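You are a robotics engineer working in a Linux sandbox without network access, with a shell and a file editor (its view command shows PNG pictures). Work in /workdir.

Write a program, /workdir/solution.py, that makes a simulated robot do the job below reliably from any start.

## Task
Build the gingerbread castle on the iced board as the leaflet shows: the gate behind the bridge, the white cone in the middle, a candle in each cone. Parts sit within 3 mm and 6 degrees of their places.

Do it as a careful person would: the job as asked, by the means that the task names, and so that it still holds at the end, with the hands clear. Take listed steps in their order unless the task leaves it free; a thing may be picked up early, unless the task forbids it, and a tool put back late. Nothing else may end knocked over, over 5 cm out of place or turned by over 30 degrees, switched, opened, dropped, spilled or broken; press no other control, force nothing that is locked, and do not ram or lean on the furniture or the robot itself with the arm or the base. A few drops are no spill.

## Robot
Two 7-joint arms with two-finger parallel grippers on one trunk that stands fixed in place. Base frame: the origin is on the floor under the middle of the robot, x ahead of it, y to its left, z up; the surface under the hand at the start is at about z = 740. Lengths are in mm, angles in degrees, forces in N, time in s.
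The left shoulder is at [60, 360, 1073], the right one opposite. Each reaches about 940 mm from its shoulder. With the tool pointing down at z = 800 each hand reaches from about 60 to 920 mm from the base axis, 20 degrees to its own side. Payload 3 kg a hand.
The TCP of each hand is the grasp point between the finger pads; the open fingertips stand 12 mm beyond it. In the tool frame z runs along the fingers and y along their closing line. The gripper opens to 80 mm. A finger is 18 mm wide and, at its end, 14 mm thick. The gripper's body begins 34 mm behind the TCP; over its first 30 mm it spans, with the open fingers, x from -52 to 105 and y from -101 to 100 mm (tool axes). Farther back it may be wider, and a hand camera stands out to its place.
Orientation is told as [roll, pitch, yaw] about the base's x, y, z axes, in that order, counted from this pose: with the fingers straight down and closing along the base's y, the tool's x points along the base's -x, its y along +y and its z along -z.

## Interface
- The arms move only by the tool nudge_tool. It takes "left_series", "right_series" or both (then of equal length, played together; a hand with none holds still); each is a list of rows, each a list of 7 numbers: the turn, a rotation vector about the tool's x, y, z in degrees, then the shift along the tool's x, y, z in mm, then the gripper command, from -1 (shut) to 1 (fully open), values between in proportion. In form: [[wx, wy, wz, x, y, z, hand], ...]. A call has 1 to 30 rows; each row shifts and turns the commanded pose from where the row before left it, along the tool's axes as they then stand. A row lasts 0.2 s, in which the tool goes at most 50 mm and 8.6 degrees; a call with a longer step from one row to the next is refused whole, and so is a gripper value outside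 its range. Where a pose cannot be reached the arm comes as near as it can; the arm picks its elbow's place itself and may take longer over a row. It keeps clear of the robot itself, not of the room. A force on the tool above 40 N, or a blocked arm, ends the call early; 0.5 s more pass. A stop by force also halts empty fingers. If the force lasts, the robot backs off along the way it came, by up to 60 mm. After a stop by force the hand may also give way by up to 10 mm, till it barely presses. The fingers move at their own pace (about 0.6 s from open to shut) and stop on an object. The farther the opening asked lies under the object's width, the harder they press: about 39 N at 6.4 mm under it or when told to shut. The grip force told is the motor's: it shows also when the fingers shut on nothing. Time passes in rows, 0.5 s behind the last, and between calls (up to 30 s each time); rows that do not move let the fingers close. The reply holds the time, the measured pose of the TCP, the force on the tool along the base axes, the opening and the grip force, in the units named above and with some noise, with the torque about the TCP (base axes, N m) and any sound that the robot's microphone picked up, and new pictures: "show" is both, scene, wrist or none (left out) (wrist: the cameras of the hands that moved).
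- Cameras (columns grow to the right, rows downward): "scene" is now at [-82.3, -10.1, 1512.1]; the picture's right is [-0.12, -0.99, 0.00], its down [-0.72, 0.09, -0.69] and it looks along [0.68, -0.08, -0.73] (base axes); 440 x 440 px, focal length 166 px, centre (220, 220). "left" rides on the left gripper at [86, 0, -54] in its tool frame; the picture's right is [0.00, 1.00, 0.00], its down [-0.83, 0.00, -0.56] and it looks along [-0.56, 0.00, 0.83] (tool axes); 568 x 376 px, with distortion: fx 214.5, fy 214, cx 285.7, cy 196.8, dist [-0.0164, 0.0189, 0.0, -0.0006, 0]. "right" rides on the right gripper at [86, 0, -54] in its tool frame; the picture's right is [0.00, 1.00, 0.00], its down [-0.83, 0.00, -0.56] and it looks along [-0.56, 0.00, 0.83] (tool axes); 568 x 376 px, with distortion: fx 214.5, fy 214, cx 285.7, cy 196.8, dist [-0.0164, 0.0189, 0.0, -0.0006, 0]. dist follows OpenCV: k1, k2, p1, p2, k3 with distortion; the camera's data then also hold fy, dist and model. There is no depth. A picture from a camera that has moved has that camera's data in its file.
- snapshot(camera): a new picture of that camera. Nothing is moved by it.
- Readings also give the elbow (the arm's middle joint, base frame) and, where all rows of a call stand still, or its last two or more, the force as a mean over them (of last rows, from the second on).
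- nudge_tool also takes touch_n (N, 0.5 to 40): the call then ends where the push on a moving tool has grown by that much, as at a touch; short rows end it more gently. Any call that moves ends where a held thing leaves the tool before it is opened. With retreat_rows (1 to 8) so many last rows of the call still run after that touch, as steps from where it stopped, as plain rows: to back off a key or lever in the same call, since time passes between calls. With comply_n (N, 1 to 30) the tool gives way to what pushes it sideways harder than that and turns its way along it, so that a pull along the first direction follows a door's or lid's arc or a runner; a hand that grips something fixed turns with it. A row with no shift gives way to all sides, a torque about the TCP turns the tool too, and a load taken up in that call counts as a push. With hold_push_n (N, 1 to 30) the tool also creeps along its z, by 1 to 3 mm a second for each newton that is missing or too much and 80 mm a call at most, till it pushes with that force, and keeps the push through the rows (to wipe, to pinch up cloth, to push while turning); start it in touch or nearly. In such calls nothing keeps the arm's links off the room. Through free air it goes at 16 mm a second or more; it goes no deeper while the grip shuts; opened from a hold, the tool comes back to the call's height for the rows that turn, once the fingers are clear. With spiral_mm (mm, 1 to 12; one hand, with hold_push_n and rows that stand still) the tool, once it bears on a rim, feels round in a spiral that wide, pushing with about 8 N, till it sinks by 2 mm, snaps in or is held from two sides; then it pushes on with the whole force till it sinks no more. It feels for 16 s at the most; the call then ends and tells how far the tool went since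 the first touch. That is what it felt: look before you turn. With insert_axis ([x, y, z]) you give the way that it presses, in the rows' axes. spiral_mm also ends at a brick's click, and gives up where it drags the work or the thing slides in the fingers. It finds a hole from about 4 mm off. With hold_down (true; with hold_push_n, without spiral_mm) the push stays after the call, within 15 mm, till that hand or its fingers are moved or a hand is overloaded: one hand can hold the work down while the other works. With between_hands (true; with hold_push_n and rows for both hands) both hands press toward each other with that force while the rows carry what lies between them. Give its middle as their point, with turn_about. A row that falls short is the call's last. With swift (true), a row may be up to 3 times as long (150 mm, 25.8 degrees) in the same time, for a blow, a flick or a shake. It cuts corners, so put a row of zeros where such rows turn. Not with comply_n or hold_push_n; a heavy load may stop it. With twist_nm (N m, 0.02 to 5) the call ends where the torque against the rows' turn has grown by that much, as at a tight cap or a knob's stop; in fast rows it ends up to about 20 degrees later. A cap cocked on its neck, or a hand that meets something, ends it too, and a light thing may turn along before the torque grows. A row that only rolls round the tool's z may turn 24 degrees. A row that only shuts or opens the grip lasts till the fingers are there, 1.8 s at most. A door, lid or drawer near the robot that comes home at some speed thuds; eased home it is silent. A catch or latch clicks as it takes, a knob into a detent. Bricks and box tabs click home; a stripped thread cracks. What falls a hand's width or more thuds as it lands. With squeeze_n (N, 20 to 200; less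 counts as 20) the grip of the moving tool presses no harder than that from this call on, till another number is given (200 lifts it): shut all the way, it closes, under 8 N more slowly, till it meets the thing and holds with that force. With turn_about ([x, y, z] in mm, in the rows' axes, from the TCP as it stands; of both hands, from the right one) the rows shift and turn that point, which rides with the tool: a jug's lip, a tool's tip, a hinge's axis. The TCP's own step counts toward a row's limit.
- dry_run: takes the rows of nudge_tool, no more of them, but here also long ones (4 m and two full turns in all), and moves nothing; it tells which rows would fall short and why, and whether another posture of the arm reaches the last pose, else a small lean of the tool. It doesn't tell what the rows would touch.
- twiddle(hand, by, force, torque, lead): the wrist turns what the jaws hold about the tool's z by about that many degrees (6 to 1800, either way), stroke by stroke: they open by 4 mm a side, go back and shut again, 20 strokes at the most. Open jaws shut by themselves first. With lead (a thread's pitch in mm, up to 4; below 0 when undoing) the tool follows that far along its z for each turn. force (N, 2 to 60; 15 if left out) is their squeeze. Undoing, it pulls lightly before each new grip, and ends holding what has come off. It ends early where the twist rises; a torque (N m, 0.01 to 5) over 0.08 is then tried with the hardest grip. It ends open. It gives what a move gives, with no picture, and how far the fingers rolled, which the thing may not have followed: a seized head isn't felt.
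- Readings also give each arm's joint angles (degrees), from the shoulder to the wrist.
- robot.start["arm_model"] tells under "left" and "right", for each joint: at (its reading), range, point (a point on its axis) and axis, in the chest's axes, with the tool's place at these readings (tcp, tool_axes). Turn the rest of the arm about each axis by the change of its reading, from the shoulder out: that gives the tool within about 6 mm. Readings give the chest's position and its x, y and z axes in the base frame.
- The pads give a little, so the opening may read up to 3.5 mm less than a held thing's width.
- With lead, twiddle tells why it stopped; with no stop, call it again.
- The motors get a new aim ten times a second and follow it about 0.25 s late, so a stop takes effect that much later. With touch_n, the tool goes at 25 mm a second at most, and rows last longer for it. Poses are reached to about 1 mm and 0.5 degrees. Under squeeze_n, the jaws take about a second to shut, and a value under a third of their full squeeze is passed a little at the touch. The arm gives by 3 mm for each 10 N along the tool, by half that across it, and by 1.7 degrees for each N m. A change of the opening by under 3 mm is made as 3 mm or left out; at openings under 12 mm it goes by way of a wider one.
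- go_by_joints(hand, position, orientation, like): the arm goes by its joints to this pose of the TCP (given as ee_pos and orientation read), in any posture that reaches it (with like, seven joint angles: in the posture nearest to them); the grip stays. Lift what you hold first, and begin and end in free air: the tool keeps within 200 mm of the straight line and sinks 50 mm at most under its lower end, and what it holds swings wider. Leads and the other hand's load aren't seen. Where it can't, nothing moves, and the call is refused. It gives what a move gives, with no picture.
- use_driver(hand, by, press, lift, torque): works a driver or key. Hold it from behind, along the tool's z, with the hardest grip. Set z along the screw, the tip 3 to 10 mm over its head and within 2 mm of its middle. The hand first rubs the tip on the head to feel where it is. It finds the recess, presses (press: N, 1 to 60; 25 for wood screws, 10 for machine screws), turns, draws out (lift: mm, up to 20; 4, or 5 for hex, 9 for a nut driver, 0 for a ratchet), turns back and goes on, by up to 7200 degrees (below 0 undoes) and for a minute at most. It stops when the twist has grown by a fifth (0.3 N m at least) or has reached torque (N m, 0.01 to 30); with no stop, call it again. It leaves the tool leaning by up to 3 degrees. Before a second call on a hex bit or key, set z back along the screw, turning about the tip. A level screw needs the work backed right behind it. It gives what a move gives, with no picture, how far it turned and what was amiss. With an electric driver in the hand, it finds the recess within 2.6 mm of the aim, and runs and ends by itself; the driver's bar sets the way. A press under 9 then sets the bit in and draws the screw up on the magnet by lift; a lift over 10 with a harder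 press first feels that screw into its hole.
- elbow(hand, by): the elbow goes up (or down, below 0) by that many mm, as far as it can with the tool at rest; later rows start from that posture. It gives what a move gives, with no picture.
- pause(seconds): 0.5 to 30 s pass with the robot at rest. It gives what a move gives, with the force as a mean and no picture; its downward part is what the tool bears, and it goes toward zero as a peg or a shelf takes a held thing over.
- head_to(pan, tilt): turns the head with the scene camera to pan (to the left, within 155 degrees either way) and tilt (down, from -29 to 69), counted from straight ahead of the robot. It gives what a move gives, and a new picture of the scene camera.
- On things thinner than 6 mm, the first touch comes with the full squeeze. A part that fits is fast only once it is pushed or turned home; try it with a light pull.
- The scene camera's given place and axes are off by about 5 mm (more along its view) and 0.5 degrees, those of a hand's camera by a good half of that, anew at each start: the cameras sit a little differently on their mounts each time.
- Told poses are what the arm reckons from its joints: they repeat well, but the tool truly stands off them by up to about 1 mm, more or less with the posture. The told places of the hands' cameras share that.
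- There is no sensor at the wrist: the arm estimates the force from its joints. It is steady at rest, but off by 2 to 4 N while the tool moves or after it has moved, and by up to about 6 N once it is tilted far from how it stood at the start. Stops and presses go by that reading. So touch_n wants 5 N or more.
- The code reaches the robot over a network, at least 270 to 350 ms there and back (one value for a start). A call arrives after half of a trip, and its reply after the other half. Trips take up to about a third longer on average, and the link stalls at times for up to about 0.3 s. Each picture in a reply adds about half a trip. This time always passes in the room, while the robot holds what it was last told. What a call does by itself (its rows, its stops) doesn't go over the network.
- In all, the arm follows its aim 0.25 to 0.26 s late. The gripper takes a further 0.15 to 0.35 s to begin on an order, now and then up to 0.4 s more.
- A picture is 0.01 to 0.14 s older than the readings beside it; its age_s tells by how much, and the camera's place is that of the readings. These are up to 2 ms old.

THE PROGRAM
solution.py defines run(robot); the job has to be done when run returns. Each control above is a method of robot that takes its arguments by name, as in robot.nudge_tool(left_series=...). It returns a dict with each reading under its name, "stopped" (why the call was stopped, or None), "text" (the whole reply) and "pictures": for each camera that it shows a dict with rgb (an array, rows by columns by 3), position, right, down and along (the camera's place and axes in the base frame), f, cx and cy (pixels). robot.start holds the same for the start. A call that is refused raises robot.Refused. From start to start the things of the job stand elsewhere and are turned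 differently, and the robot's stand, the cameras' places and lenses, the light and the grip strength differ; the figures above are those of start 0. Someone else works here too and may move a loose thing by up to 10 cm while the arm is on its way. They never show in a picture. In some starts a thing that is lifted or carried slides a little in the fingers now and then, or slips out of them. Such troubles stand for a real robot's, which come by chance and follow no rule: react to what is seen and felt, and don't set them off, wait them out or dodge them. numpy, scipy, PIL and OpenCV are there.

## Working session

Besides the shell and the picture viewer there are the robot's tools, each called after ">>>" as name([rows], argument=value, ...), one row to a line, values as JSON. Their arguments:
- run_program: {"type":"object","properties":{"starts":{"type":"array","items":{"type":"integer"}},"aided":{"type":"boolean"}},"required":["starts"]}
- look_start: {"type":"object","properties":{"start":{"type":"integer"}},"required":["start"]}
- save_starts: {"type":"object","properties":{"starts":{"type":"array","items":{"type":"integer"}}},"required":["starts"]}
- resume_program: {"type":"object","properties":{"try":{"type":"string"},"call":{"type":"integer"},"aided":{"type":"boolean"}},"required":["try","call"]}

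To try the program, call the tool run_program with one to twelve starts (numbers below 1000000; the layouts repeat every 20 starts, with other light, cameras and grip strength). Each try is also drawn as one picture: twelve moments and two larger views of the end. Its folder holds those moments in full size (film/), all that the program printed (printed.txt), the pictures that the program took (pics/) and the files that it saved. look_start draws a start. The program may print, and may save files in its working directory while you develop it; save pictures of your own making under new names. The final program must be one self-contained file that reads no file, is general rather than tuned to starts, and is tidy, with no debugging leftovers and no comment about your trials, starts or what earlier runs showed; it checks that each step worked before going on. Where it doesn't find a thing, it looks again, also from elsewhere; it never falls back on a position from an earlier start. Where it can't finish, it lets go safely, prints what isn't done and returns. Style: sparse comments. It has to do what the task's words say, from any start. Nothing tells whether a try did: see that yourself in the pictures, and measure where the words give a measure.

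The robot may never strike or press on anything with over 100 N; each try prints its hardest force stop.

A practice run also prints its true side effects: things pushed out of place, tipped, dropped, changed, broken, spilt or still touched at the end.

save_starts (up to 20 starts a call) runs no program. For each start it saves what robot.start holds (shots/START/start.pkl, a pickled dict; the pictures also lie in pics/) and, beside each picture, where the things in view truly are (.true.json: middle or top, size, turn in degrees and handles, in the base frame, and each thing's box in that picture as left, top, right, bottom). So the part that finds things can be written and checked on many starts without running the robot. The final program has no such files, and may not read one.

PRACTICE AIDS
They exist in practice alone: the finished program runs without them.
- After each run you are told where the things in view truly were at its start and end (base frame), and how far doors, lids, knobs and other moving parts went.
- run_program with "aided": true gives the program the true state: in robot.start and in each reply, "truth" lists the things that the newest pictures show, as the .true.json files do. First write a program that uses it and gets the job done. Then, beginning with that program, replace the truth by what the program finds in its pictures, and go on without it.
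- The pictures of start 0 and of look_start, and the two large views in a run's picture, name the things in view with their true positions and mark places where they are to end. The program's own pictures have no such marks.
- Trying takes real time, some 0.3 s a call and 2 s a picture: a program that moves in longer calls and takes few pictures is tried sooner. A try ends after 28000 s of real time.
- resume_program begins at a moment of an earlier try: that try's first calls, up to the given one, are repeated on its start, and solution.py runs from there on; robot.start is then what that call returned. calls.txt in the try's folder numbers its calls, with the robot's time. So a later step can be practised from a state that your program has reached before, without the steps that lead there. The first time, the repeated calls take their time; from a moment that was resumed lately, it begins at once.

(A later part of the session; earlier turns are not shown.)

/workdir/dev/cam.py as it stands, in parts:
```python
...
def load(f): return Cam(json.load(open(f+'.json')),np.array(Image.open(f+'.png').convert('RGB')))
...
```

```bash
cd /workdir; python3 - <<'EOF'
import pickle,glob
for r in sorted(glob.glob('runs/038_*')):
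    T={}
    for f in sorted(glob.glob(r+'/v/*.pkl'))[-14:]:
        for t in pickle.load(open(f,'rb')).get('truth') or []:
            if 'candle' in t['name'] and t['centre'][2]>880 and t['centre'][2]<925: T[(round(t['centre'][0]/30),round(t['centre'][1]/30))]=(t['centre'],t['tilt'])
    print(r[-3:],list(T.values()))
EOF
grep -h STRIPES runs/038_*/log.txt | awk '{print $2}' | sort -n | tr '\n' ' '; echo; echo == 114; grep -n -B9 -A6 'TROUBLE the bridge' runs/038_start114/log.txt | cut -c1-190 | head -80
```

```text
109 [([689.0, 51.0, 901.0], 0), ([560.0, -67.0, 901.0], 0), ([625.0, -8.0, 921.0], 0)]
110 [([710.0, 51.0, 901.0], 0), ([587.0, -74.0, 901.0], 0)]
111 [([550.0, -139.0, 901.0], 0), ([672.0, -163.0, 901.0], 0)]
112 [([664.0, 85.0, 901.0], 0), ([680.0, -38.0, 901.0], 0)]
114 [([666.0, -132.0, 901.0], 0), ([789.0, -117.0, 901.0], 0), ([735.0, -186.0, 921.0], 0)]
116 [([578.0, 79.0, 901.0], 0), ([454.0, 69.0, 901.0], 0), ([466.0, -55.0, 901.0], 0)]
117 [([801.0, -144.0, 901.0], 0), ([661.0, -37.0, 901.0], 0), ([730.0, -91.0, 921.0], 0)]
119 [([560.0, 24.0, 901.0], 0), ([709.0, 117.0, 901.0], 0), ([588.0, 145.0, 901.0], 0)]
0.47 0.62 0.89 1.20 1.40 1.46 1.47 1.52 1.61 1.67 1.67 1.72 1.74 1.75 1.81 1.84 1.89 2.02 2.05 2.17 2.28 2.35 2.59 2.73 2.76 2.89 2.99 
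== 114
242-      fit board [ 0.3 -0.2  0.4 -0.1 -0.   0. ] q0.55 n656 T(d[-0.2  0.2 -0.4] yaw-83 tilt0)
243-  look 74 right [ 672.8 -202.1  977.6] [-0.3  0.1 14.7] open 80.0 t=582 elb [ 239. -312. 1342.]
244-  look 75 right [ 728.3 -219.8  987.8] [ 0.3  9.7 79.1] open 80.0 t=586 elb [ 287. -313. 1303.]
245-  look 76 right [ 713.1 -159.3  986.9] [ -0.1  10.  -50.5] open 80.0 t=593 elb [ 286. -307. 1303.]
246-      fit board [-0.6  0.1  0.5 -0.  -0.   0.1] q0.63 n2766 T(d[-0.3 -0.4 -0.5] yaw-83 tilt0)
247-PLAN 9 bridge right direct cost 16.7 grasp 20 [-20.   -2.4] [-20.    6.7] short 3.6 0.9s
248-  look 77 right [689.9 121.2 823.2] [  0.1 -19.9  -2.3] open 47.1 t=604 elb [ 302. -170. 1182.]
249-      fit bridge [-0.  0.  0.  0.  0.  0.] q0.00 n89 
250-      fit bridge [-0.  0.  0.  0.  0.  0.] q0.00 n89 
251:TROUBLE the bridge is not where it was call 289
252-  look 78 left [591.2 158.9 953.3] [  0.2  -4.9 -20.8] open 80.0 t=616 elb [ 184.  305. 1370.]
253-  look 79 left [687.4 128.4 958.8] [ -0.1  19.9 -80.7] open 80.0 t=620 elb [ 280.  252. 1288.]
254-  look 80 left [657.   93.9 955. ] [ 0.1  9.9 38.9] open 80.0 t=626 elb [ 255.  255. 1313.]
255-  search 1.1s [('bridge', 661, 27, 744, 87, 0)] unsure []
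256-PLAN 9 bridge left RELAY cost 33.4 grasp 55 [ 0.  -2.9] [  0. -93.] short 0.0 27.4s
257-  look 81 left [661.1  27.3 822.5] [-0.1  0.1 -2.9] open 47.1 t=662 elb [ 290.  209. 1249.]
--
272-  look 85 left [730.4  26.6 792. ] [  0.4  -0.5 -92.9] open 37.1 t=693 elb [ 336.  221. 1178.]
273-PLAN 9 bridge right direct cost 16.7 grasp 20 [-20.  87.] [-20.    6.7] short 3.6 1.0s
274-  look 86 right [731.8  26.8 822.4] [ -0.4 -20.   87. ] open 47.1 t=708 elb [ 346. -251. 1187.]
275-      fit bridge [ 0.   0.1 -0.2  0.   0.   0.1] q0.40 n90 T(d[0.3 0.2 0.1] yaw177 tilt0)
276-      fit bridge [ 0.1 -4.5 -0.5 -0.   0.   0.1] q0.48 n90 T(d[0.5 4.7 0.5] yaw177 tilt0)
277-    feel False err [ 0.1 -0.  -0.6] [ 0.  -0.1  0.3] F [0.2, 0.6, 0.1]
278-  look 87 right [730.8  26.7 761.3] [  0.1 -20.1  86.8] open 47.1 t=713 elb [ 357. -246. 1147.]
279-      fit bridge [ 0.1  0.1 -0.2  0.  -0.   0. ] q0.19 n63 T(d[0.2 0.1 0.4] yaw177 tilt0)
280-      fit bridge [ 0.1  1.4 -0.3  0.   0.   0. ] q0.23 n62 T(d[ 0.1 -1.2  0.4] yaw177 tilt0)
281:TROUBLE the bridge is not where it was call 326
282-  look 88 left [635.9  73.2 952.6] [ -0.1  -5.  -26.6] open 80.0 t=726 elb [ 229.  270. 1337.]
283-  look 89 left [724.6  58.5 965.3] [  0.   14.1 -80.1] open 80.0 t=730 elb [ 312.  230. 1235.]
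284-  look 90 left [695.6   3.4 955.2] [-0.1 10.1 33.3] open 80.0 t=736 elb [ 297.  220. 1249.]
285-  search 1.1s [('bridge', 731, 27, 744, 177, 0)] unsure []
286-PLAN 9 bridge right direct cost 17.5 grasp 21 [-20.  87.] [-20.    6.7] short 3.6 1.0s
287-  look 91 right [731.2  20.6 821.8] [  0.2 -19.9  87. ] open 47.1 t=750 elb [ 346. -253. 1189.]
288-      fit bridge [-0.3  0.1 -0.1  0.  -0.   0. ] q0.38 n90 T(d[ 0.2 -0.2  0.1] yaw177 tilt0)
289-      fit bridge [-0.4 -4.8 -0.5 -0.   0.   0.2] q0.56 n73 T(d[0.5 4.7 0.5] yaw177 tilt0)
290-    feel False err [-0.4  0.   0.8] [-0.2  0.1  0.1] F [-0.5, 0.8, -0.5]
291-  look 92 right [729.8  16.2 762.3] [  0.2 -19.9  87. ] open 47.1 t=755 elb [ 357. -250. 1154.]
292-      fit bridge [-0.   0.   0.1 -0.  -0.  -0. ] q0.15 n58 T(d[0.6 4.7 0.4] yaw177 tilt0)
293-      fit bridge [ 0.1  3.9  0.1 -0.  -0.   0. ] q0.21 n57 T(d[0.3 0.8 0.4] yaw177 tilt0)
294:TROUBLE the bridge is not where it was call 342
295-  look 93 left [635.9  68.9 952.8] [  0.1  -5.  -26.6] open 80.0 t=767 elb [ 221.  249. 1335.]
296-  look 94 left [724.9  53.8 965.5] [ -0.3  13.9 -80.9] open 80.0 t=772 elb [ 307.  216. 1231.]
297-  look 95 left [694.4  -1.7 954.7] [ 0.   9.9 33.1] open 80.0 t=779 elb [ 296.  216. 1247.]
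298-  search 1.2s [('bridge', 730, 27, 743, 177, 0)] unsure []
299-PLAN 9 bridge right direct cost 17.5 grasp 21 [-20.   87.3] [-20.    6.7] short 3.6 1.1s
300-  look 96 right [731.9  21.2 822.8] [ -0.1 -19.9  87.1] open 47.1 t=793 elb [ 346. -252. 1189.]
301-      fit bridge [-0.1  0.1 -0.1  0.   0.   0.1] q0.39 n90 T(d[ 0.2 -0.1  0.1] yaw177 tilt0)
302-      fit bridge [-0.1 -4.9 -0.5 -0.   0.  -0.1] q0.57 n73 T(d[0.5 4.9 0.5] yaw177 tilt0)
303-    feel False err [-0.6  0.1 -0.8] [0.  0.1 0.1] F [-0.6, 2.2, -0.2]
304-  look 97 right [729.6  16.1 760.8] [ -0.  -19.9  87. ] open 47.1 t=798 elb [ 357. -250. 1154.]
305-      fit bridge [-0.1  0.   0.  -0.  -0.  -0.1] q0.12 n57 T(d[0.6 4.9 0.5] yaw177 tilt0)
306-      fit bridge [-0.3  4.6  0.1 -0.  -0.  -0.1] q0.23 n56 T(d[0.5 0.2 0.4] yaw177 tilt0)
307:TROUBLE the bridge is not where it was call 359
308-  look 98 left [636.6  69.5 953. ] [  0.1  -5.  -26.6] open 80.0 t=811 elb [ 222.  251. 1335.]
309-  look 99 left [725.   53.5 964.9] [ -0.1  14.3 -80.8] open 80.0 t=816 elb [ 307.  216. 1230.]
310-  look 100 left [694.6  -0.7 955. ] [-0.2 10.  33.1] open 80.0 t=821 elb [ 289.  204. 1245.]
311-  search 1.1s [('bridge', 730, 27, 743, 177, 0)] unsure []
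312-PLAN 9 bridge left direct cost 18.6 grasp 20 [-20.  -92.7] [-20.    6.7] short 3.6 1.1s
313-  look 101 left [731.   27.1 821.5] [  0.1 -20.1 -92.8] open 47.1 t=834 elb [ 335.  247. 1208.]
```

```bash
cd /workdir && awk '/DROP/{p++} p>1' runs/038_start119/log.txt | grep -E 'DROP|PLAN|TROUBLE|stop|search|GONE' | cut -c1-270 | head -44; echo == 110;  awk '/DROP/{p++} p>2' runs/038_start110/log.txt | grep -E 'DROP|PLAN|TROUBLE|stop|search|GONE|STRIPES' | cut -c1-200 | head -24
```

```text
DROP candle [ 605.3 -139.9  800.7]
TROUBLE the candle has slipped out of the hand call 444
  GONE [('candle', array([ 583. , -138.9,  744. ])), ('candle', array([ 554.2, -296.2,  744. ]))]
  search 1.5s [('candle', 548, -286, 743, 0, 0), ('candle', 564, -208, 743, 0, 0), ('candle', 556, -247, 743, 0, 0)] unsure []
PLAN 18 candle left direct cost 3.6 grasp 2 [-10. -75.] [-10.1 -42.7] short 0.0 0.8s
  GONE [('candle', array([ 561.4, -256.9,  744. ]))]
TROUBLE a candle is not where it was call 460
  GONE [('candle', array([ 568.3, -217.5,  744. ]))]
  search 2.8s [('candle', 578, -128, 743, 0, 0), ('candle', 603, -135, 748, -164, 89)] unsure []
PLAN 18 candle left direct cost 3.5 grasp 1 [ 10. -90.] [  9.9 -72.7] short 0.0 0.7s
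TROUBLE the candle is not where it was call 477
  search 0.9s [('candle', 579, -127, 743, 0, 0)] unsure []
PLAN 18 candle left direct cost 3.5 grasp 1 [ 10. -90.] [  9.9 -72.7] short 0.0 0.6s
    stop left None ['left hand out of reach, approached as far as the arm can: row 4 (row 4: the arm is stretched; short by 4.0 mm and 1.0 degrees)'] [-0.7, -1.1, -1.3] t=1061 [ 603.  -161.1  804.8] open 6.0
TROUBLE the left arm fell short call 498
    stop left None ['left hand out of reach, approached as far as the arm can: row 5 (row 5: the arm is stretched; short by 12.0 mm and 0.0 degrees)'] [-0.7, 0.3, -1.6] t=1064 [ 602.1 -158.8  950.6] open 6.0
TROUBLE the left arm fell short call 500
PLAN 18 candle left direct cost 3.0 grasp 0 [ -0. -90.] [ -0.1 -72.7] short 0.0 0.7s
    stop left stopped in row 4 (left hand): touch [] [0.4, -0.5, 0.4] t=1115 [710.4 114.9 924. ] open 6.0
    stop left stopped in row 5 (left hand): touch [] [0.4, -0.7, 0.5] t=1117 [709.6 115.1 924. ] open 6.0
    stop left stopped in row 4 (left hand): touch [] [-0.8, -2.1, 1.2] t=1124 [709.8 114.2 923.9] open 6.0
    stop left stopped in row 4 (left hand): touch [] [-1.4, -2.2, 1.0] t=1126 [710.1 115.1 924. ] open 6.0
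    stop left stopped in row 4 (left hand): touch [] [0.4, -1.2, -0.9] t=1140 [711.6 115.1 924.2] open 6.0
    stop left stopped in row 5 (left hand): touch [] [0.8, -1.2, 0.0] t=1142 [711.2 115.2 924.2] open 6.0
    stop left stopped in row 4 (left hand): touch [] [2.0, -1.3, 0.6] t=1149 [708.6 114.2 924. ] open 6.0
    stop left stopped in row 5 (left hand): touch [] [1.8, -0.6, -0.1] t=1151 [709.4 114.  924. ] open 6.0
    stop left stopped in row 4 (left hand): touch [] [0.5, -1.4, -0.3] t=1165 [710.4 112.5 923.9] open 6.0
    stop left stopped in row 5 (left hand): touch [] [0.3, -0.9, -1.0] t=1167 [710.3 113.5 923.8] open 6.0
    stop left stopped in row 10 (left hand): touch [] [0.3, 0.5, -0.9] t=1176 [708.7 116.4 910.1] open 6.0
PLAN 15 candle right direct cost 0.5 grasp 0 [ 0. 60.] [ 0.  92.3] short 0.0 0.4s
PLAN 16 candle right direct cost 0.0 grasp 0 [-0. 60.] [-0. 77.] short 0.0 0.3s
PLAN 17 candle right direct cost 0.0 grasp 0 [ 0. 60.] [-0.  77.1] short 0.0 0.1s
PLAN 19 candle left RAISE True g4 [  27.7   28.1  -22.8 -108.7] cost 56.5 grasp 0 [ -0.  -85.2] [-35. -55.] short 0.0 5.7s
    stop left stopped in row 4 (left hand): touch [] [-0.4, -0.8, -0.8] t=1326 [ 604.3 -138.1  772.1] open 11.9
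    stop left stopped in row 3 (left hand): touch [] [-0.1, -0.6, -1.1] t=1328 [ 604.2 -138.   772.1] open 11.9
TROUBLE the hand met something on its way to the candle call 645
  search 0.9s [('candle', 603, -135, 747, -86, 89)] unsure []
PLAN 19 candle left RAISE True g4 [  27.7   28.1  -22.8 -108.7] cost 59.6 grasp 0 [ -0.6 -85. ] [-35. -55.] short 0.0 5.8s
    stop left stopped in row 6 (left hand): touch [] [1.2, 0.1, -0.1] t=1380 [ 604.9 -138.5  772.5] open 11.9
    stop left stopped in row 3 (left hand): touch [] [1.7, -0.4, -0.9] t=1382 [ 604.9 -138.2  772.5] open 11.9
TROUBLE the hand met something on its way to the candle call 667
  search 1.1s [('candle', 603, -135, 747, 101, 90)] unsure []
PLAN 19 candle right RAISE True g4 [-27.7  28.1  57.8 143.8] cost 61.8 grasp 0 [  0.8 -84.8] [-35.  90.] short 0.0 3.6s
    stop right stopped in row 6 (right hand): touch [] [-0.4, 0.0, 1.3] t=1428 [ 604.3 -138.5  771.4] open 13.1
== 110
DROP candle [ 581.8 -274.8  804.9]
TROUBLE the candle has slipped out of the hand call 475
  search 0.8s [('candle', 582, -273, 744, 0, 0)] unsure []
PLAN 18 candle right direct cost 3.0 grasp 2 [-10.  60.] [-9.9 60. ] short 0.0 0.4s
PLAN 15 candle right direct cost 3.0 grasp 1 [10. 45.] [10.  74.9] short 0.0 0.3s
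PLAN 17 candle right direct cost 3.0 grasp 2 [-10.  45.] [-9.9 60. ] short 0.0 0.2s
  GONE [('candle', array([ 548.7, -312.4,  747.3]))]
TROUBLE a candle is not where it was call 530
  search 2.0s [] unsure []
  search 0.6s [] unsure []
  search 2.0s [] unsure []
  search 0.7s [] unsure []
TROUBLE not found: candle call 560
PLAN 17 candle right direct cost 3.5 grasp 0 [-0. 45.] [ 0.1 75. ] short 0.0 0.2s
PLAN 16 candle right RELAY cost 77.7 grasp 7 [-1.4 32. ] [  0. 171.] short 0.0 5.9s
    STRIPES 2.02 dist 185 [ 571.  -333.   748.6] [-0.9 -0.5 -0. ]
    stop right stopped in row 6 (right hand): touch [] [0.9, 1.0, 2.1] t=1259 [ 553.2 -344.6  762.3] open 12.9
TROUBLE the candle was not gripped call 594
  search 1.9s [('candle', 576, -334, 746, -147, 89), ('candle', 544, -308, 746, -110, 87)] unsure []
PLAN 16 candle right RELAY cost 80.7 grasp 7 [ 0.4 33. ] [  0. 171.] short 0.0 6.4s
    STRIPES 2.76 dist 187 [ 576.2 -335.   746.9] [-0.8 -0.5  0. ]
    stop right stopped in row 7 (right hand): touch [] [0.4, 1.0, 1.1] t=1305 [ 557.4 -347.3  756.5] open 12.9
PLAN 16 candle left RAISE True g4 [  27.7   28.1  -22.8 -108.7] cost 53.6 grasp 0 [ 0. -9.] [-35. -55.] short 0.0 3.9s
    STRIPES 2.35 dist 186 [500.4 234.7 747. ] [ 1.  -0.2 -0. ]
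```

```bash
cd /workdir; ls; wc -l src/*; grep -n "def confirm" -A75 src/*.py | head -130
```

```text
dev
final_v12.py
mk.sh
pics
runs
shots
solution.py
src
src_v10
src_v11
src_v12
src_v7
src_v8
src_v9
start0
  103 src/10_base.py
  195 src/20_shapes.py
  119 src/30_view.py
  104 src/40_fit.py
  261 src/45_find.py
  132 src/50_arm.py
  185 src/60_plan.py
  350 src/65_scene.py
  429 src/70_build.py
 1878 total
src/70_build.py:160:    def confirm(self, thing, view):
src/70_build.py-161-        near = self.refit([view], thing, (0.5, 0.5, 0.5, 0.02, 0.02, 0.7), (3, 2))
src/70_build.py-162-        wide = self.refit([view], thing, (3, 3, 0.6, 0.02, 0.02, 1.5), (8, 4, 2.5, 2))
src/70_build.py-163-        fit = wide if wide.share > near.share + 0.1 else near
src/70_build.py-164-        if fit.extent > 12:
src/70_build.py-165-            if fit.share < 0.25:
src/70_build.py-166-                self.lose(thing)
src/70_build.py-167-                raise Trouble(f"the {thing.kind} is not where it was")
src/70_build.py-168-            thing.pose = fit.pose
src/70_build.py-169-
src/70_build.py-170-    def expect_all(self, view, but=None):
src/70_build.py-171-        for gone in self.review([view], but):
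src/70_build.py-172-            raise Trouble(f"a {gone.kind} is not where it was")
src/70_build.py-173-
src/70_build.py-174-    def grip(self, arm, thing, grasp, away):
src/70_build.py-175-        """Goes for a thing, from that far away, and shuts the hand on it."""
src/70_build.py-176-        part, goal = PARTS[thing.kind], thing.pose @ grasp
src/70_build.py-177-        try:
src/70_build.py-178-            if not arm.reach(shifted(goal, away - 10 * unit(away)), goal):
src/70_build.py-179-                self.lose(thing)
src/70_build.py-180-                raise Trouble(f"the hand met something on its way to the {thing.kind}")
src/70_build.py-181-            if not self.held(thing):
src/70_build.py-182-                self.confirm(thing, arm.look())
src/70_build.py-183-            if np.linalg.norm((thing.pose @ grasp - arm.tool)[:3, 3]) > 4:
src/70_build.py-184-                raise Trouble(f"the {thing.kind} is not between the fingers")
src/70_build.py-185-            if thing.lying and thing.kind == "candle":  # only fingertips that touch the ground get round it
src/70_build.py-186-                arm.feel(shifted(arm.tool, -UP * 8), pace=1)
src/70_build.py-187-            off = untwist(inverse(arm.tool) @ thing.pose @ grasp)
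src/70_build.py-188-            arm.set_opening(0)
src/70_build.py-189-            if abs(arm.opening - part.width + 1) > 3:
src/70_build.py-190-                self.lose(thing)
src/70_build.py-191-                raise Trouble(f"the {thing.kind} was not gripped")
src/70_build.py-192-        except Trouble:
src/70_build.py-193-            arm.set_opening(opening_for(thing))
src/70_build.py-194-            arm.move(shifted(arm.tool, away), pace=15)
src/70_build.py-195-            raise
src/70_build.py-196-        arm.load, arm.hold = thing, twist(off * (1, 0, 1, 0, 1, 0)) @ inverse(grasp)
src/70_build.py-197-
src/70_build.py-198-    def check_ends(self, arm, candle):
src/70_build.py-199-        """Looks straight down on a lying candle from close by, to tell its top from its foot."""
src/70_build.py-200-        view = self.look_at(arm, candle.middle, 0, 30, 150)
src/70_build.py-201-        self.confirm(candle, view)
src/70_build.py-202-        guess, candle.pose = candle.pose, identify([view], candle.kind, candle.pose, self.bodies(candle))[1]
src/70_build.py-203-        if candle.pose is not guess:
src/70_build.py-204-            raise Trouble("the candle lies the other way round")
src/70_build.py-205-
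src/70_build.py-206-    def pick(self, plan):
src/70_build.py-207-        arm, thing, tool = plan.arm, plan.thing, plan.pick.tool
src/70_build.py-208-        if thing.lying and thing.kind == "candle":
src/70_build.py-209-            self.check_ends(arm, thing)
src/70_build.py-210-        thing.pose = plan.pick.pose
src/70_build.py-211-        self.rise(arm)
src/70_build.py-212-        arm.asked = opening_for(thing)
src/70_build.py-213-        away = UP * (max(thing.top + 32, *(t.top + 22 for t in self.loose)) - tool[2, 3])
src/70_build.py-214-        self.travel(arm, shifted(tool, away))
src/70_build.py-215-        grasp, view = inverse(thing.pose) @ tool, arm.look()
src/70_build.py-216-        self.confirm(thing, view)
src/70_build.py-217-        self.expect_all(view, thing)
src/70_build.py-218-        self.grip(arm, thing, grasp, away)
src/70_build.py-219-        arm.move(shifted(arm.tool, UP * 20), pace=8)
src/70_build.py-220-
src/70_build.py-221-    def hand_over(self, first, second):
src/70_build.py-222-        giver, taker, thing = first.arm, second.arm, first.thing
src/70_build.py-223-        self.travel(giver, first.put.tool)
src/70_build.py-224-        self.follow_load(giver, giver.look())
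src/70_build.py-225-        thing.pose = thing.pose @ inverse(first.put.pose) @ second.pick.pose
src/70_build.py-226-        grasp, away = inverse(second.pick.pose) @ second.pick.tool, 70 * thing.pose[:3, 2]
src/70_build.py-227-        taker.asked = PARTS[thing.kind].before
src/70_build.py-228-        taker.move(*(shifted(thing.pose @ grasp, k * away) for k in (2, 1)))
src/70_build.py-229-        self.confirm(thing, taker.look())
src/70_build.py-230-        self.grip(taker, thing, grasp, away)
src/70_build.py-231-        giver.load, self.job = None, second
src/70_build.py-232-        giver.set_opening(PARTS[thing.kind].after)
src/70_build.py-233-        taker.move(shifted(taker.tool, away), pace=10)
src/70_build.py-234-
src/70_build.py-235-    def follow_load(self, arm, view):
```

```bash
cd /workdir; cat src/70_build.py
```

```text
# ---------------------------------------------------------------- the job

HELD = (0.5, 0.4, 0.4, 0.4, 0.6, 0.5)
SLID = (0.6, 0.4, 3, 0.4, 1.2, 0.5)
SWUNG = (1.5, 0.4, 3, 0.4, 4, 0.5)
MEETING = (470, 0, 1010)
PULL = 38
NUDGES = [(0, 0), (0, 0), (0, 1.2), (0, -1.2), (1.2, 0), (-1.2, 0), (1.3, 1.3), (-1.3, -1.3), (1.3, -1.3), (-1.3, 1.3)]


class Builder(Scene):
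    def __init__(self, robot):
        super().__init__(robot)
        self.failures = collections.Counter()
        self.job, self.begun = None, False

    def burden(self, arm, thing, grasp):
        return 3 * max(0, self.failures[arm, thing.kind, grasp] - 1) + 0.5 * arm.parked

    def within_reach(self, place):
        """Tells whether an arm that can get hold of the part will also be at ease at its place."""
        part, arms = PARTS[place.kind], self.arms
        built = [(SHAPES[p.kind], self.board @ p.pose) for p in self.places if p.step < place.step]
        if part.socket:
            arms = [self.nearest_arm(pose[:3, 3]) for kind, pose in self.sockets if kind == place.kind][:1] or arms
        return any(stance(arm, part, self.board @ place.pose, grasp, part.after, built, part.slack).cost < 20
                   for grasp in part.grasps for arm in arms)

    def pull_board(self):
        """Draws the empty board a little nearer, with the fingertips in its middle pocket."""
        arm = self.nearest_arm(self.centre)
        self.follow_board([self.look_at(arm, self.centre, 0, 0, 240)])
        tools = [self.board @ tool_pose(UP * 8.5, yaw) for yaw in range(0, 360, 90)]
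        tool = min(tools, key=lambda pose: abs(arm.angles(pose)[3]))
        arm.asked = 0
        self.travel(arm, shifted(tool, UP * 20))
        if arm.reach(tool):
            arm.feel(shifted(tool, (-PULL - 13, 0, 0)), pace=4, force=20)
            self.set_board(shifted(self.board, (min(0, (arm.tool - tool)[0, 3] + 13), 0, 0)))
        arm.move(shifted(arm.tool, (4, 0, 0)), shifted(arm.tool, (4, 0, 30)), pace=10)
        self.follow_board([self.look_at(arm, self.centre, 0, 0, 240)])

    def rests(self, thing, near, flat=False):
        """Free poses on the trays where a part can be left, standing or flat, the nearest first."""
        part, others = PARTS[thing.kind], self.bodies(thing)
        if part.socket and not flat:
            poses, room = [pose for kind, pose in self.sockets if PARTS[kind].socket == part.socket], 3
        else:
            turns = [frame(yaw=yaw) for yaw in range(0, 360 // part.symmetry, 45)]
            if flat:
                turns = [frame(UP * part.width / 2, yaw, 90) @ frame(-thing.shape.middle) for yaw in range(0, 360, 90)]
            spots = list(itertools.product(np.linspace(-114, 114, 7), np.linspace(-90, 90, 7), [TRAY - TABLE]))
            poses, room = [tray @ frame(spot) @ turn for tray in self.trays for spot in spots for turn in turns], 25
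            others += [(SHAPES[kind], pose) for kind, pose in self.sockets]
        poses.sort(key=lambda pose: np.linalg.norm((pose - near)[:3, 3]))
        return (pose for pose in poses if gap_between(thing.shape, pose, others, room) >= room)

    def plan_direct(self, things, target):
        best = Transfer(np.inf)
        for thing in things:
            plan = plan_transfer(self.arms, thing, [target], self.obstacles(thing), self.burden, best.cost)
            best = plan if plan.arm else best
        return best

    def plan_relay(self, things, target, onward):
        """A transfer to a free spot of a tray; with onward, one from where the part can be taken to target."""
        best = Transfer(np.inf)
        for thing in things:
            others, patience = self.obstacles(thing), 16
            if best.cost < 6 or thing.lying or not self.plan_direct([thing], thing.pose).arm:
                continue
            for rest in itertools.islice(self.rests(thing, target), 96):
                more, patience = 0.0, patience - (best.arm is not None)
                if onward:
                    left = Thing(thing.kind, rest)
                    more = plan_transfer(self.arms, left, [target], others, self.burden, best.cost).cost
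                if more < best.cost:
                    first = plan_transfer(self.arms, thing, [rest], others, self.burden, best.cost - more)
                    best = dataclasses.replace(first, cost=first.cost + more) if first.arm else best
                if best.cost < 6 or not patience:
                    break
        return best

    def plan_raising(self, thing, place):
        """For a part that lies: a transfer to where the other hand takes it by its top, and that hand's transfer."""
        best, others = Transfer(np.inf), self.obstacles(thing)
        goals = [(place, [self.board @ place.pose])] * (thing.kind == place.kind)
        goals.append((None, list(itertools.islice(self.rests(thing, self.board), 60))))
        for (giver, taker), swing, lean in itertools.product((self.arms, self.arms[::-1]), (0, 35, -35), (45, 55)):
            held = frame(MEETING, 90 * taker.side + swing, lean) @ frame(-thing.shape.middle)
            rolled = [held @ frame(yaw=yaw) for yaw in range(0, 360, 90)]
            first = plan_transfer([giver], thing, rolled, others, self.burden, best.cost)
            for goal, targets in goals if first.arm else ():
                hand = hand_shape(PARTS[thing.kind].after), shifted(first.put.tool, 5 * held[:3, 2])
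                cost = first.cost + 30 * (goal is None)
                second = plan_transfer([taker], Thing(thing.kind, first.put.pose), targets, [hand, *others],
                                       self.burden, best.cost - cost)
                way_in = (shifted(second.pick.tool, far * held[:3, 2]) for far in range(20, 141, 20))
                if second.arm and all(hand_gap(tool, PARTS[thing.kind].before, [hand]) > 2.5 for tool in way_in):
                    then = dataclasses.replace(second, thing=thing, place=goal)
                    best = dataclasses.replace(first, cost=cost + second.cost, then=then)
        return best

    def plan_tipping(self, thing):
        """For a cone that lies: a transfer that leaves it leaning on its rim, from where it tips upright."""
        radius, best = (PARTS[thing.kind].width / 2, 0, 0), Transfer(np.inf)
        for rest in itertools.islice(self.rests(thing, shifted(thing.pose, (-80, 0, 0))), 0, 40, 4):
            targets = [rest @ frame(yaw=yaw) @ frame(radius, pitch=lean) @ inverse(frame(radius))
                       for yaw in range(0, 360, 60) for lean in (24, 32)]
            best = plan_transfer(self.arms, thing, targets, self.obstacles(thing), self.burden)
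            if best.arm:
                break
        return best

    def plan_lying(self, thing, place):
        """Stands a lying part up; a candle that has no room for that is first laid down between the arms."""
        plan = self.plan_tipping(thing) if "cone" in thing.kind else self.plan_raising(thing, place)
        if plan.arm or thing.kind != "candle" or self.failures[thing] > 1:
            return plan
        rests = list(itertools.islice(self.rests(thing, frame(MEETING), flat=True), 8))
        return plan_transfer(self.arms, thing, rests, self.obstacles(thing), self.burden) if rests else plan

    def plan_clearing(self, things):
        """A transfer that takes a close neighbour away from one of the things."""
        neighbours = [other for other in self.loose if other not in things]
        pairs = [(other.middle - thing.middle, other) for thing in things for other in neighbours]
        for offset, other in sorted(pairs, key=lambda pair: np.linalg.norm(pair[0])):
            if np.linalg.norm(offset) < 100 and self.failures[other] < 2:
                plan = self.plan_relay([other], shifted(other.pose, 100 * unit(offset)), False)
                if plan.arm:
                    return plan
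        return Transfer(np.inf)

    def plan(self, place):
        """A transfer that the arm can follow: to the place, or to a tray where that has to come first."""
        target = self.board @ place.pose
        things = self.in_the_way(place)[:1] or [t for t in self.loose if t.kind == place.kind]
        fitting = things[0].kind == place.kind
        for _ in range(12):
            plan = self.plan_direct(things if fitting else [], target)
            plan.place = place
            if plan.cost > (100 if PARTS[place.kind].socket else 30):
                relay = self.plan_relay(things, target, fitting)
                plan = relay if relay.cost + 15 < plan.cost else plan
            for thing in things:
                if thing.lying and not plan.arm:
                    plan = self.plan_lying(thing, place)
            plan = plan if plan.arm else self.plan_clearing(things)
            if not plan.arm:
                break
            self.make_way(plan.arm)
            ends = [[shifted(s.tool, UP * 130), s.tool, shifted(s.tool, UP * 130)] for s in (plan.pick, plan.put)]
            if plan.arm.can_follow(ends[0] + ends[1]):
                return plan
            self.failures[plan.arm, plan.thing.kind, plan.grasp] += 6
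        raise Trouble(f"there is no way to bring a {place.kind} to its place")

    def confirm(self, thing, view):
        near = self.refit([view], thing, (0.5, 0.5, 0.5, 0.02, 0.02, 0.7), (3, 2))
        wide = self.refit([view], thing, (3, 3, 0.6, 0.02, 0.02, 1.5), (8, 4, 2.5, 2))
        fit = wide if wide.share > near.share + 0.1 else near
        if fit.extent > 12:
            if fit.share < 0.25:
                self.lose(thing)
                raise Trouble(f"the {thing.kind} is not where it was")
            thing.pose = fit.pose

    def expect_all(self, view, but=None):
        for gone in self.review([view], but):
            raise Trouble(f"a {gone.kind} is not where it was")

    def grip(self, arm, thing, grasp, away):
        """Goes for a thing, from that far away, and shuts the hand on it."""
        part, goal = PARTS[thing.kind], thing.pose @ grasp
        try:
            if not arm.reach(shifted(goal, away - 10 * unit(away)), goal):
                self.lose(thing)
                raise Trouble(f"the hand met something on its way to the {thing.kind}")
            if not self.held(thing):
                self.confirm(thing, arm.look())
            if np.linalg.norm((thing.pose @ grasp - arm.tool)[:3, 3]) > 4:
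                raise Trouble(f"the {thing.kind} is not between the fingers")
            if thing.lying and thing.kind == "candle":  # only fingertips that touch the ground get round it
                arm.feel(shifted(arm.tool, -UP * 8), pace=1)
            off = untwist(inverse(arm.tool) @ thing.pose @ grasp)
            arm.set_opening(0)
            if abs(arm.opening - part.width + 1) > 3:
                self.lose(thing)
                raise Trouble(f"the {thing.kind} was not gripped")
        except Trouble:
            arm.set_opening(opening_for(thing))
            arm.move(shifted(arm.tool, away), pace=15)
            raise
        arm.load, arm.hold = thing, twist(off * (1, 0, 1, 0, 1, 0)) @ inverse(grasp)

    def check_ends(self, arm, candle):
        """Looks straight down on a lying candle from close by, to tell its top from its foot."""
        view = self.look_at(arm, candle.middle, 0, 30, 150)
        self.confirm(candle, view)
        guess, candle.pose = candle.pose, identify([view], candle.kind, candle.pose, self.bodies(candle))[1]
        if candle.pose is not guess:
            raise Trouble("the candle lies the other way round")

    def pick(self, plan):
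        arm, thing, tool = plan.arm, plan.thing, plan.pick.tool
        if thing.lying and thing.kind == "candle":
            self.check_ends(arm, thing)
        thing.pose = plan.pick.pose
        self.rise(arm)
        arm.asked = opening_for(thing)
        away = UP * (max(thing.top + 32, *(t.top + 22 for t in self.loose)) - tool[2, 3])
        self.travel(arm, shifted(tool, away))
        grasp, view = inverse(thing.pose) @ tool, arm.look()
        self.confirm(thing, view)
        self.expect_all(view, thing)
        self.grip(arm, thing, grasp, away)
        arm.move(shifted(arm.tool, UP * 20), pace=8)

    def hand_over(self, first, second):
        giver, taker, thing = first.arm, second.arm, first.thing
        self.travel(giver, first.put.tool)
        self.follow_load(giver, giver.look())
        thing.pose = thing.pose @ inverse(first.put.pose) @ second.pick.pose
        grasp, away = inverse(second.pick.pose) @ second.pick.tool, 70 * thing.pose[:3, 2]
        taker.asked = PARTS[thing.kind].before
        taker.move(*(shifted(thing.pose @ grasp, k * away) for k in (2, 1)))
        self.confirm(thing, taker.look())
        self.grip(taker, thing, grasp, away)
        giver.load, self.job = None, second
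        giver.set_opening(PARTS[thing.kind].after)
        taker.move(shifted(taker.tool, away), pace=10)

    def follow_load(self, arm, view):
        """Finds how the load sits in the hand; it may have slid down between the fingers."""
        thing, about = arm.load, frame(arm.tool[:3, 3], arm.angles(arm.tool)[2])

        def fit_at(drop, sigma, reaches):
            body = thing.shape, shifted(thing.pose, -UP * drop)
            return Fit([view], [body], sigma, self.obstacles(thing), reaches, about)
        fit = fit_at(0, HELD, (3, 2))
        if fit.extent < 12:
            return
        for sigma in (SLID, SWUNG):
            if fit.share > 0.75:
                return
            slid = max((fit_at(drop, sigma, (6, 3, 2)) for drop in range(-6, 34, 3)), key=lambda fit: fit.share)
            if slid.share > max(0.4 + fit.share / 2, fit.share + 0.15):
                fit, thing.pose, arm.hold = slid, slid.pose, inverse(arm.tool) @ slid.pose
        if fit.share < 0.2 and presence([view], *thing.body, [])[0] < 0.3:
            raise Trouble(f"the {thing.kind} is not seen in the hand")

    def align(self, arm, target, place, height):
        """Holds the load at about that height over its target, and gives the target as last seen."""
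        on_board = inverse(self.board) @ target
        for _ in range(6):
            view = arm.look()
            self.follow_load(arm, view)
            if place:
                self.follow_board([view])
                target = self.board @ on_board
            if place and place.kind == "candle":
                cone = self.refit([view], place.on[0].thing, (1.5, 1.5, 0.3, 0.02, 0.02, 1), (3, 2, 2))
                target = shifted(target, (cone.pose - target)[:3, 3] * (1, 1, 0) * cone.plain)
            off, turn = (arm.load.pose - target)[:3, 3], untwist(inverse(target) @ arm.load.pose)[3:]
            beside = np.linalg.norm(off[:2])
            if abs(off[2] - height) < 8 and beside < 2 and np.linalg.norm(turn) < 1.5:
                return target
            goal = shifted(target, UP * height) @ inverse(arm.hold)
            if beside > 20:
                self.travel(arm, goal, short=True)
                continue
            way = [at_height(goal, max(goal[2, 3], arm.tool[2, 3]))] * int(beside > 4)
            way += [shifted(goal, UP * 20)] * int(off[2] > height + 30)
            if way:
                arm.move(*way, pace=25)
            if not arm.reach(goal):
                arm.move(shifted(arm.tool, UP * 20), pace=8)
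        raise Trouble(f"the {arm.load.kind} does not come to rest over its place")

    def lower(self, arm, target, entry):
        """Lowers the load into its seat, as far as the hand has room, and tells whether it got there."""
        thing, part = arm.load, PARTS[arm.load.kind]
        seated = target @ inverse(arm.hold)
        short, gap = room_for(seated, part.after, self.obstacles(thing), part.slack)
        if gap < 1:
            raise Trouble(f"the hand has no room to set the {thing.kind} in")
        goal = shifted(seated, UP * (short or -1.5))
        if arm.reach(shifted(seated, UP * (entry + 5))):
            arm.move(shifted(seated, UP * (entry + 2.5)), pace=5)
            for force in part.pushes:
                last = shifted(goal, UP * max(0, arm.tool[2, 3] - goal[2, 3] - 1))
                arm.feel(last, goal, force=force, pace=2 if entry < 20 else 4)
                if (arm.tool - seated)[2, 3] < short + part.leeway:
                    return True
        arm.move(at_height(arm.tool, max(seated[2, 3] + entry + 12, arm.tool[2, 3] + 8)), pace=8)
        return False

    def put(self, arm, target, place=None):
        thing, part = arm.load, PARTS[arm.load.kind]
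        entry = part.entry if place else part.socket
        for attempt in range(6):
            if attempt % 2 == 0:
                self.travel(arm, shifted(target, UP * (entry + 14)) @ inverse(arm.hold), short=True)
            target = self.align(arm, target, place, entry + 12)
            nudge = NUDGES[self.failures[place or thing] % len(NUDGES)]
            self.failures[place or thing] += 1
            if self.lower(arm, target @ frame((*nudge, 0)), entry):
                break
        else:
            raise Trouble(f"the {thing.kind} does not go in")
        arm.load, thing.place = None, place
        thing.pose = upright(target, TRAY) if 15 < tilt(target) < LYING else target
        if place:
            place.thing = thing
            self.unchecked.append(place)
        arm.set_opening(part.after)
        arm.move(shifted(arm.tool, UP * 12), at_height(arm.tool, max(thing.top + 32, arm.tool[2, 3] + 20)), pace=15)
        view = arm.look()
        if place:
            self.follow_board([view])
            place.close_ups = [view] * (thing.kind == "bridge")
        self.expect_all(view)

    def deliver(self):
        if self.job.then:
            self.hand_over(self.job, self.job.then)
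        self.put(self.job.arm, self.board @ self.job.seat, self.job.place)
        self.job = None

    def aside(self, arm):
        """The stance in which the load can be left on a tray; if there is none, the one in which it was taken."""
        thing, part = arm.load, PARTS[arm.load.kind]
        best = Stance(np.inf)
        for rest in itertools.islice(self.rests(thing, thing.pose), 200):
            other = stance(arm, part, rest, inverse(arm.hold), part.after, self.obstacles(thing), part.slack, best.cost)
            best = other if other.cost < best.cost else best
        return self.job.pick if best.pose is None else best

    def let_go(self, arm):
        """Lowers the load by feel alone, over a free spot if there is one, and opens the hand."""
        thing = arm.load
        with contextlib.suppress(Trouble):
            self.travel(arm, self.aside(arm).tool, short=True)
        arm.feel(at_height(arm.tool, TABLE), pace=5, force=8)
        arm.load = None
        self.lose(thing)
        arm.set_opening(PARTS[thing.kind].after)

    def free_hands(self, setbacks):
        """Deals with a load left in a hand; the more setbacks it has had, the less is asked."""
        for arm in self.arms:
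            thing, arm.load = arm.load, None
            if thing:
                arm.set_opening(0)
                if arm.opening < 2.5:
                    self.lose(thing)
                    continue
                arm.load = thing
                if setbacks < 2:
                    self.deliver()
                elif setbacks < 4 and not self.job.then:
                    self.put(arm, self.aside(arm).pose)
                else:
                    self.let_go(arm)

    def in_the_way(self, place):
        return [t for t in self.loose if gap_between(SHAPES[place.kind], self.board @ place.pose, [t.body]) < 5]

    def next_place(self):
        def order(place):
            x, _, z = (self.board @ place.pose)[:3, 3]
            return place.step, round(z - self.board[2, 3], -1), not self.in_the_way(place), -x
        return min((p for p in self.places if not p.thing), key=order, default=None)

    def work(self):
        """Sets the parts in, and looks the castle over after each step of the leaflet."""
        if not self.begun:
            self.begun = True
            if not all(self.within_reach(place) for place in self.places if place.step < 5):
                self.pull_board()
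        while (place := self.next_place()) or self.unchecked:
            if self.unchecked and (not place or place.step > self.unchecked[-1].step):
                self.inspect()
            elif self.lacking() - self.unfound or not any(t.kind == place.kind for t in self.loose):
                self.find_lacking()
            else:
                self.job = self.plan(place)
                last = self.job.then or self.job
                last.seat = inverse(self.board) @ last.put.pose
                self.pick(self.job)
                self.deliver()

    def build(self):
        setbacks = collections.Counter()
        while sum(setbacks.values()) < 30 and max(setbacks.values(), default=0) < 5:
            try:
                self.get_to_know()
                self.free_hands(self.job.setbacks if self.job else 0)
                return self.work()
            except Trouble as trouble:
                print(f"Setback: {trouble}.")
                setbacks[str(trouble), sum(p.thing is not None for p in self.places)] += 1
                if self.job:
                    self.job.setbacks += 1
                    self.failures[self.job.arm, self.job.thing.kind, self.job.grasp] += 1

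    def finish(self):
        """Leaves the hands empty and clear, and says what is not done."""
        for setbacks in (2, 4):
            with contextlib.suppress(Trouble):
                self.free_hands(setbacks)
        for arm in self.arms if self.room else ():
            with contextlib.suppress(Trouble):
                self.park(arm)
        missing = collections.Counter(p.kind for p in self.places if not p.thing)
        if missing:
            print("Not done, not in place:", ", ".join(f"{n} x {kind}" for kind, n in missing.items()))
        else:
            print("The castle is built" + (", but its last parts are not checked." if self.unchecked else "."))


def run(robot):
    builder = Builder(robot)
    try:
        builder.build()
    finally:
        builder.finish()
```

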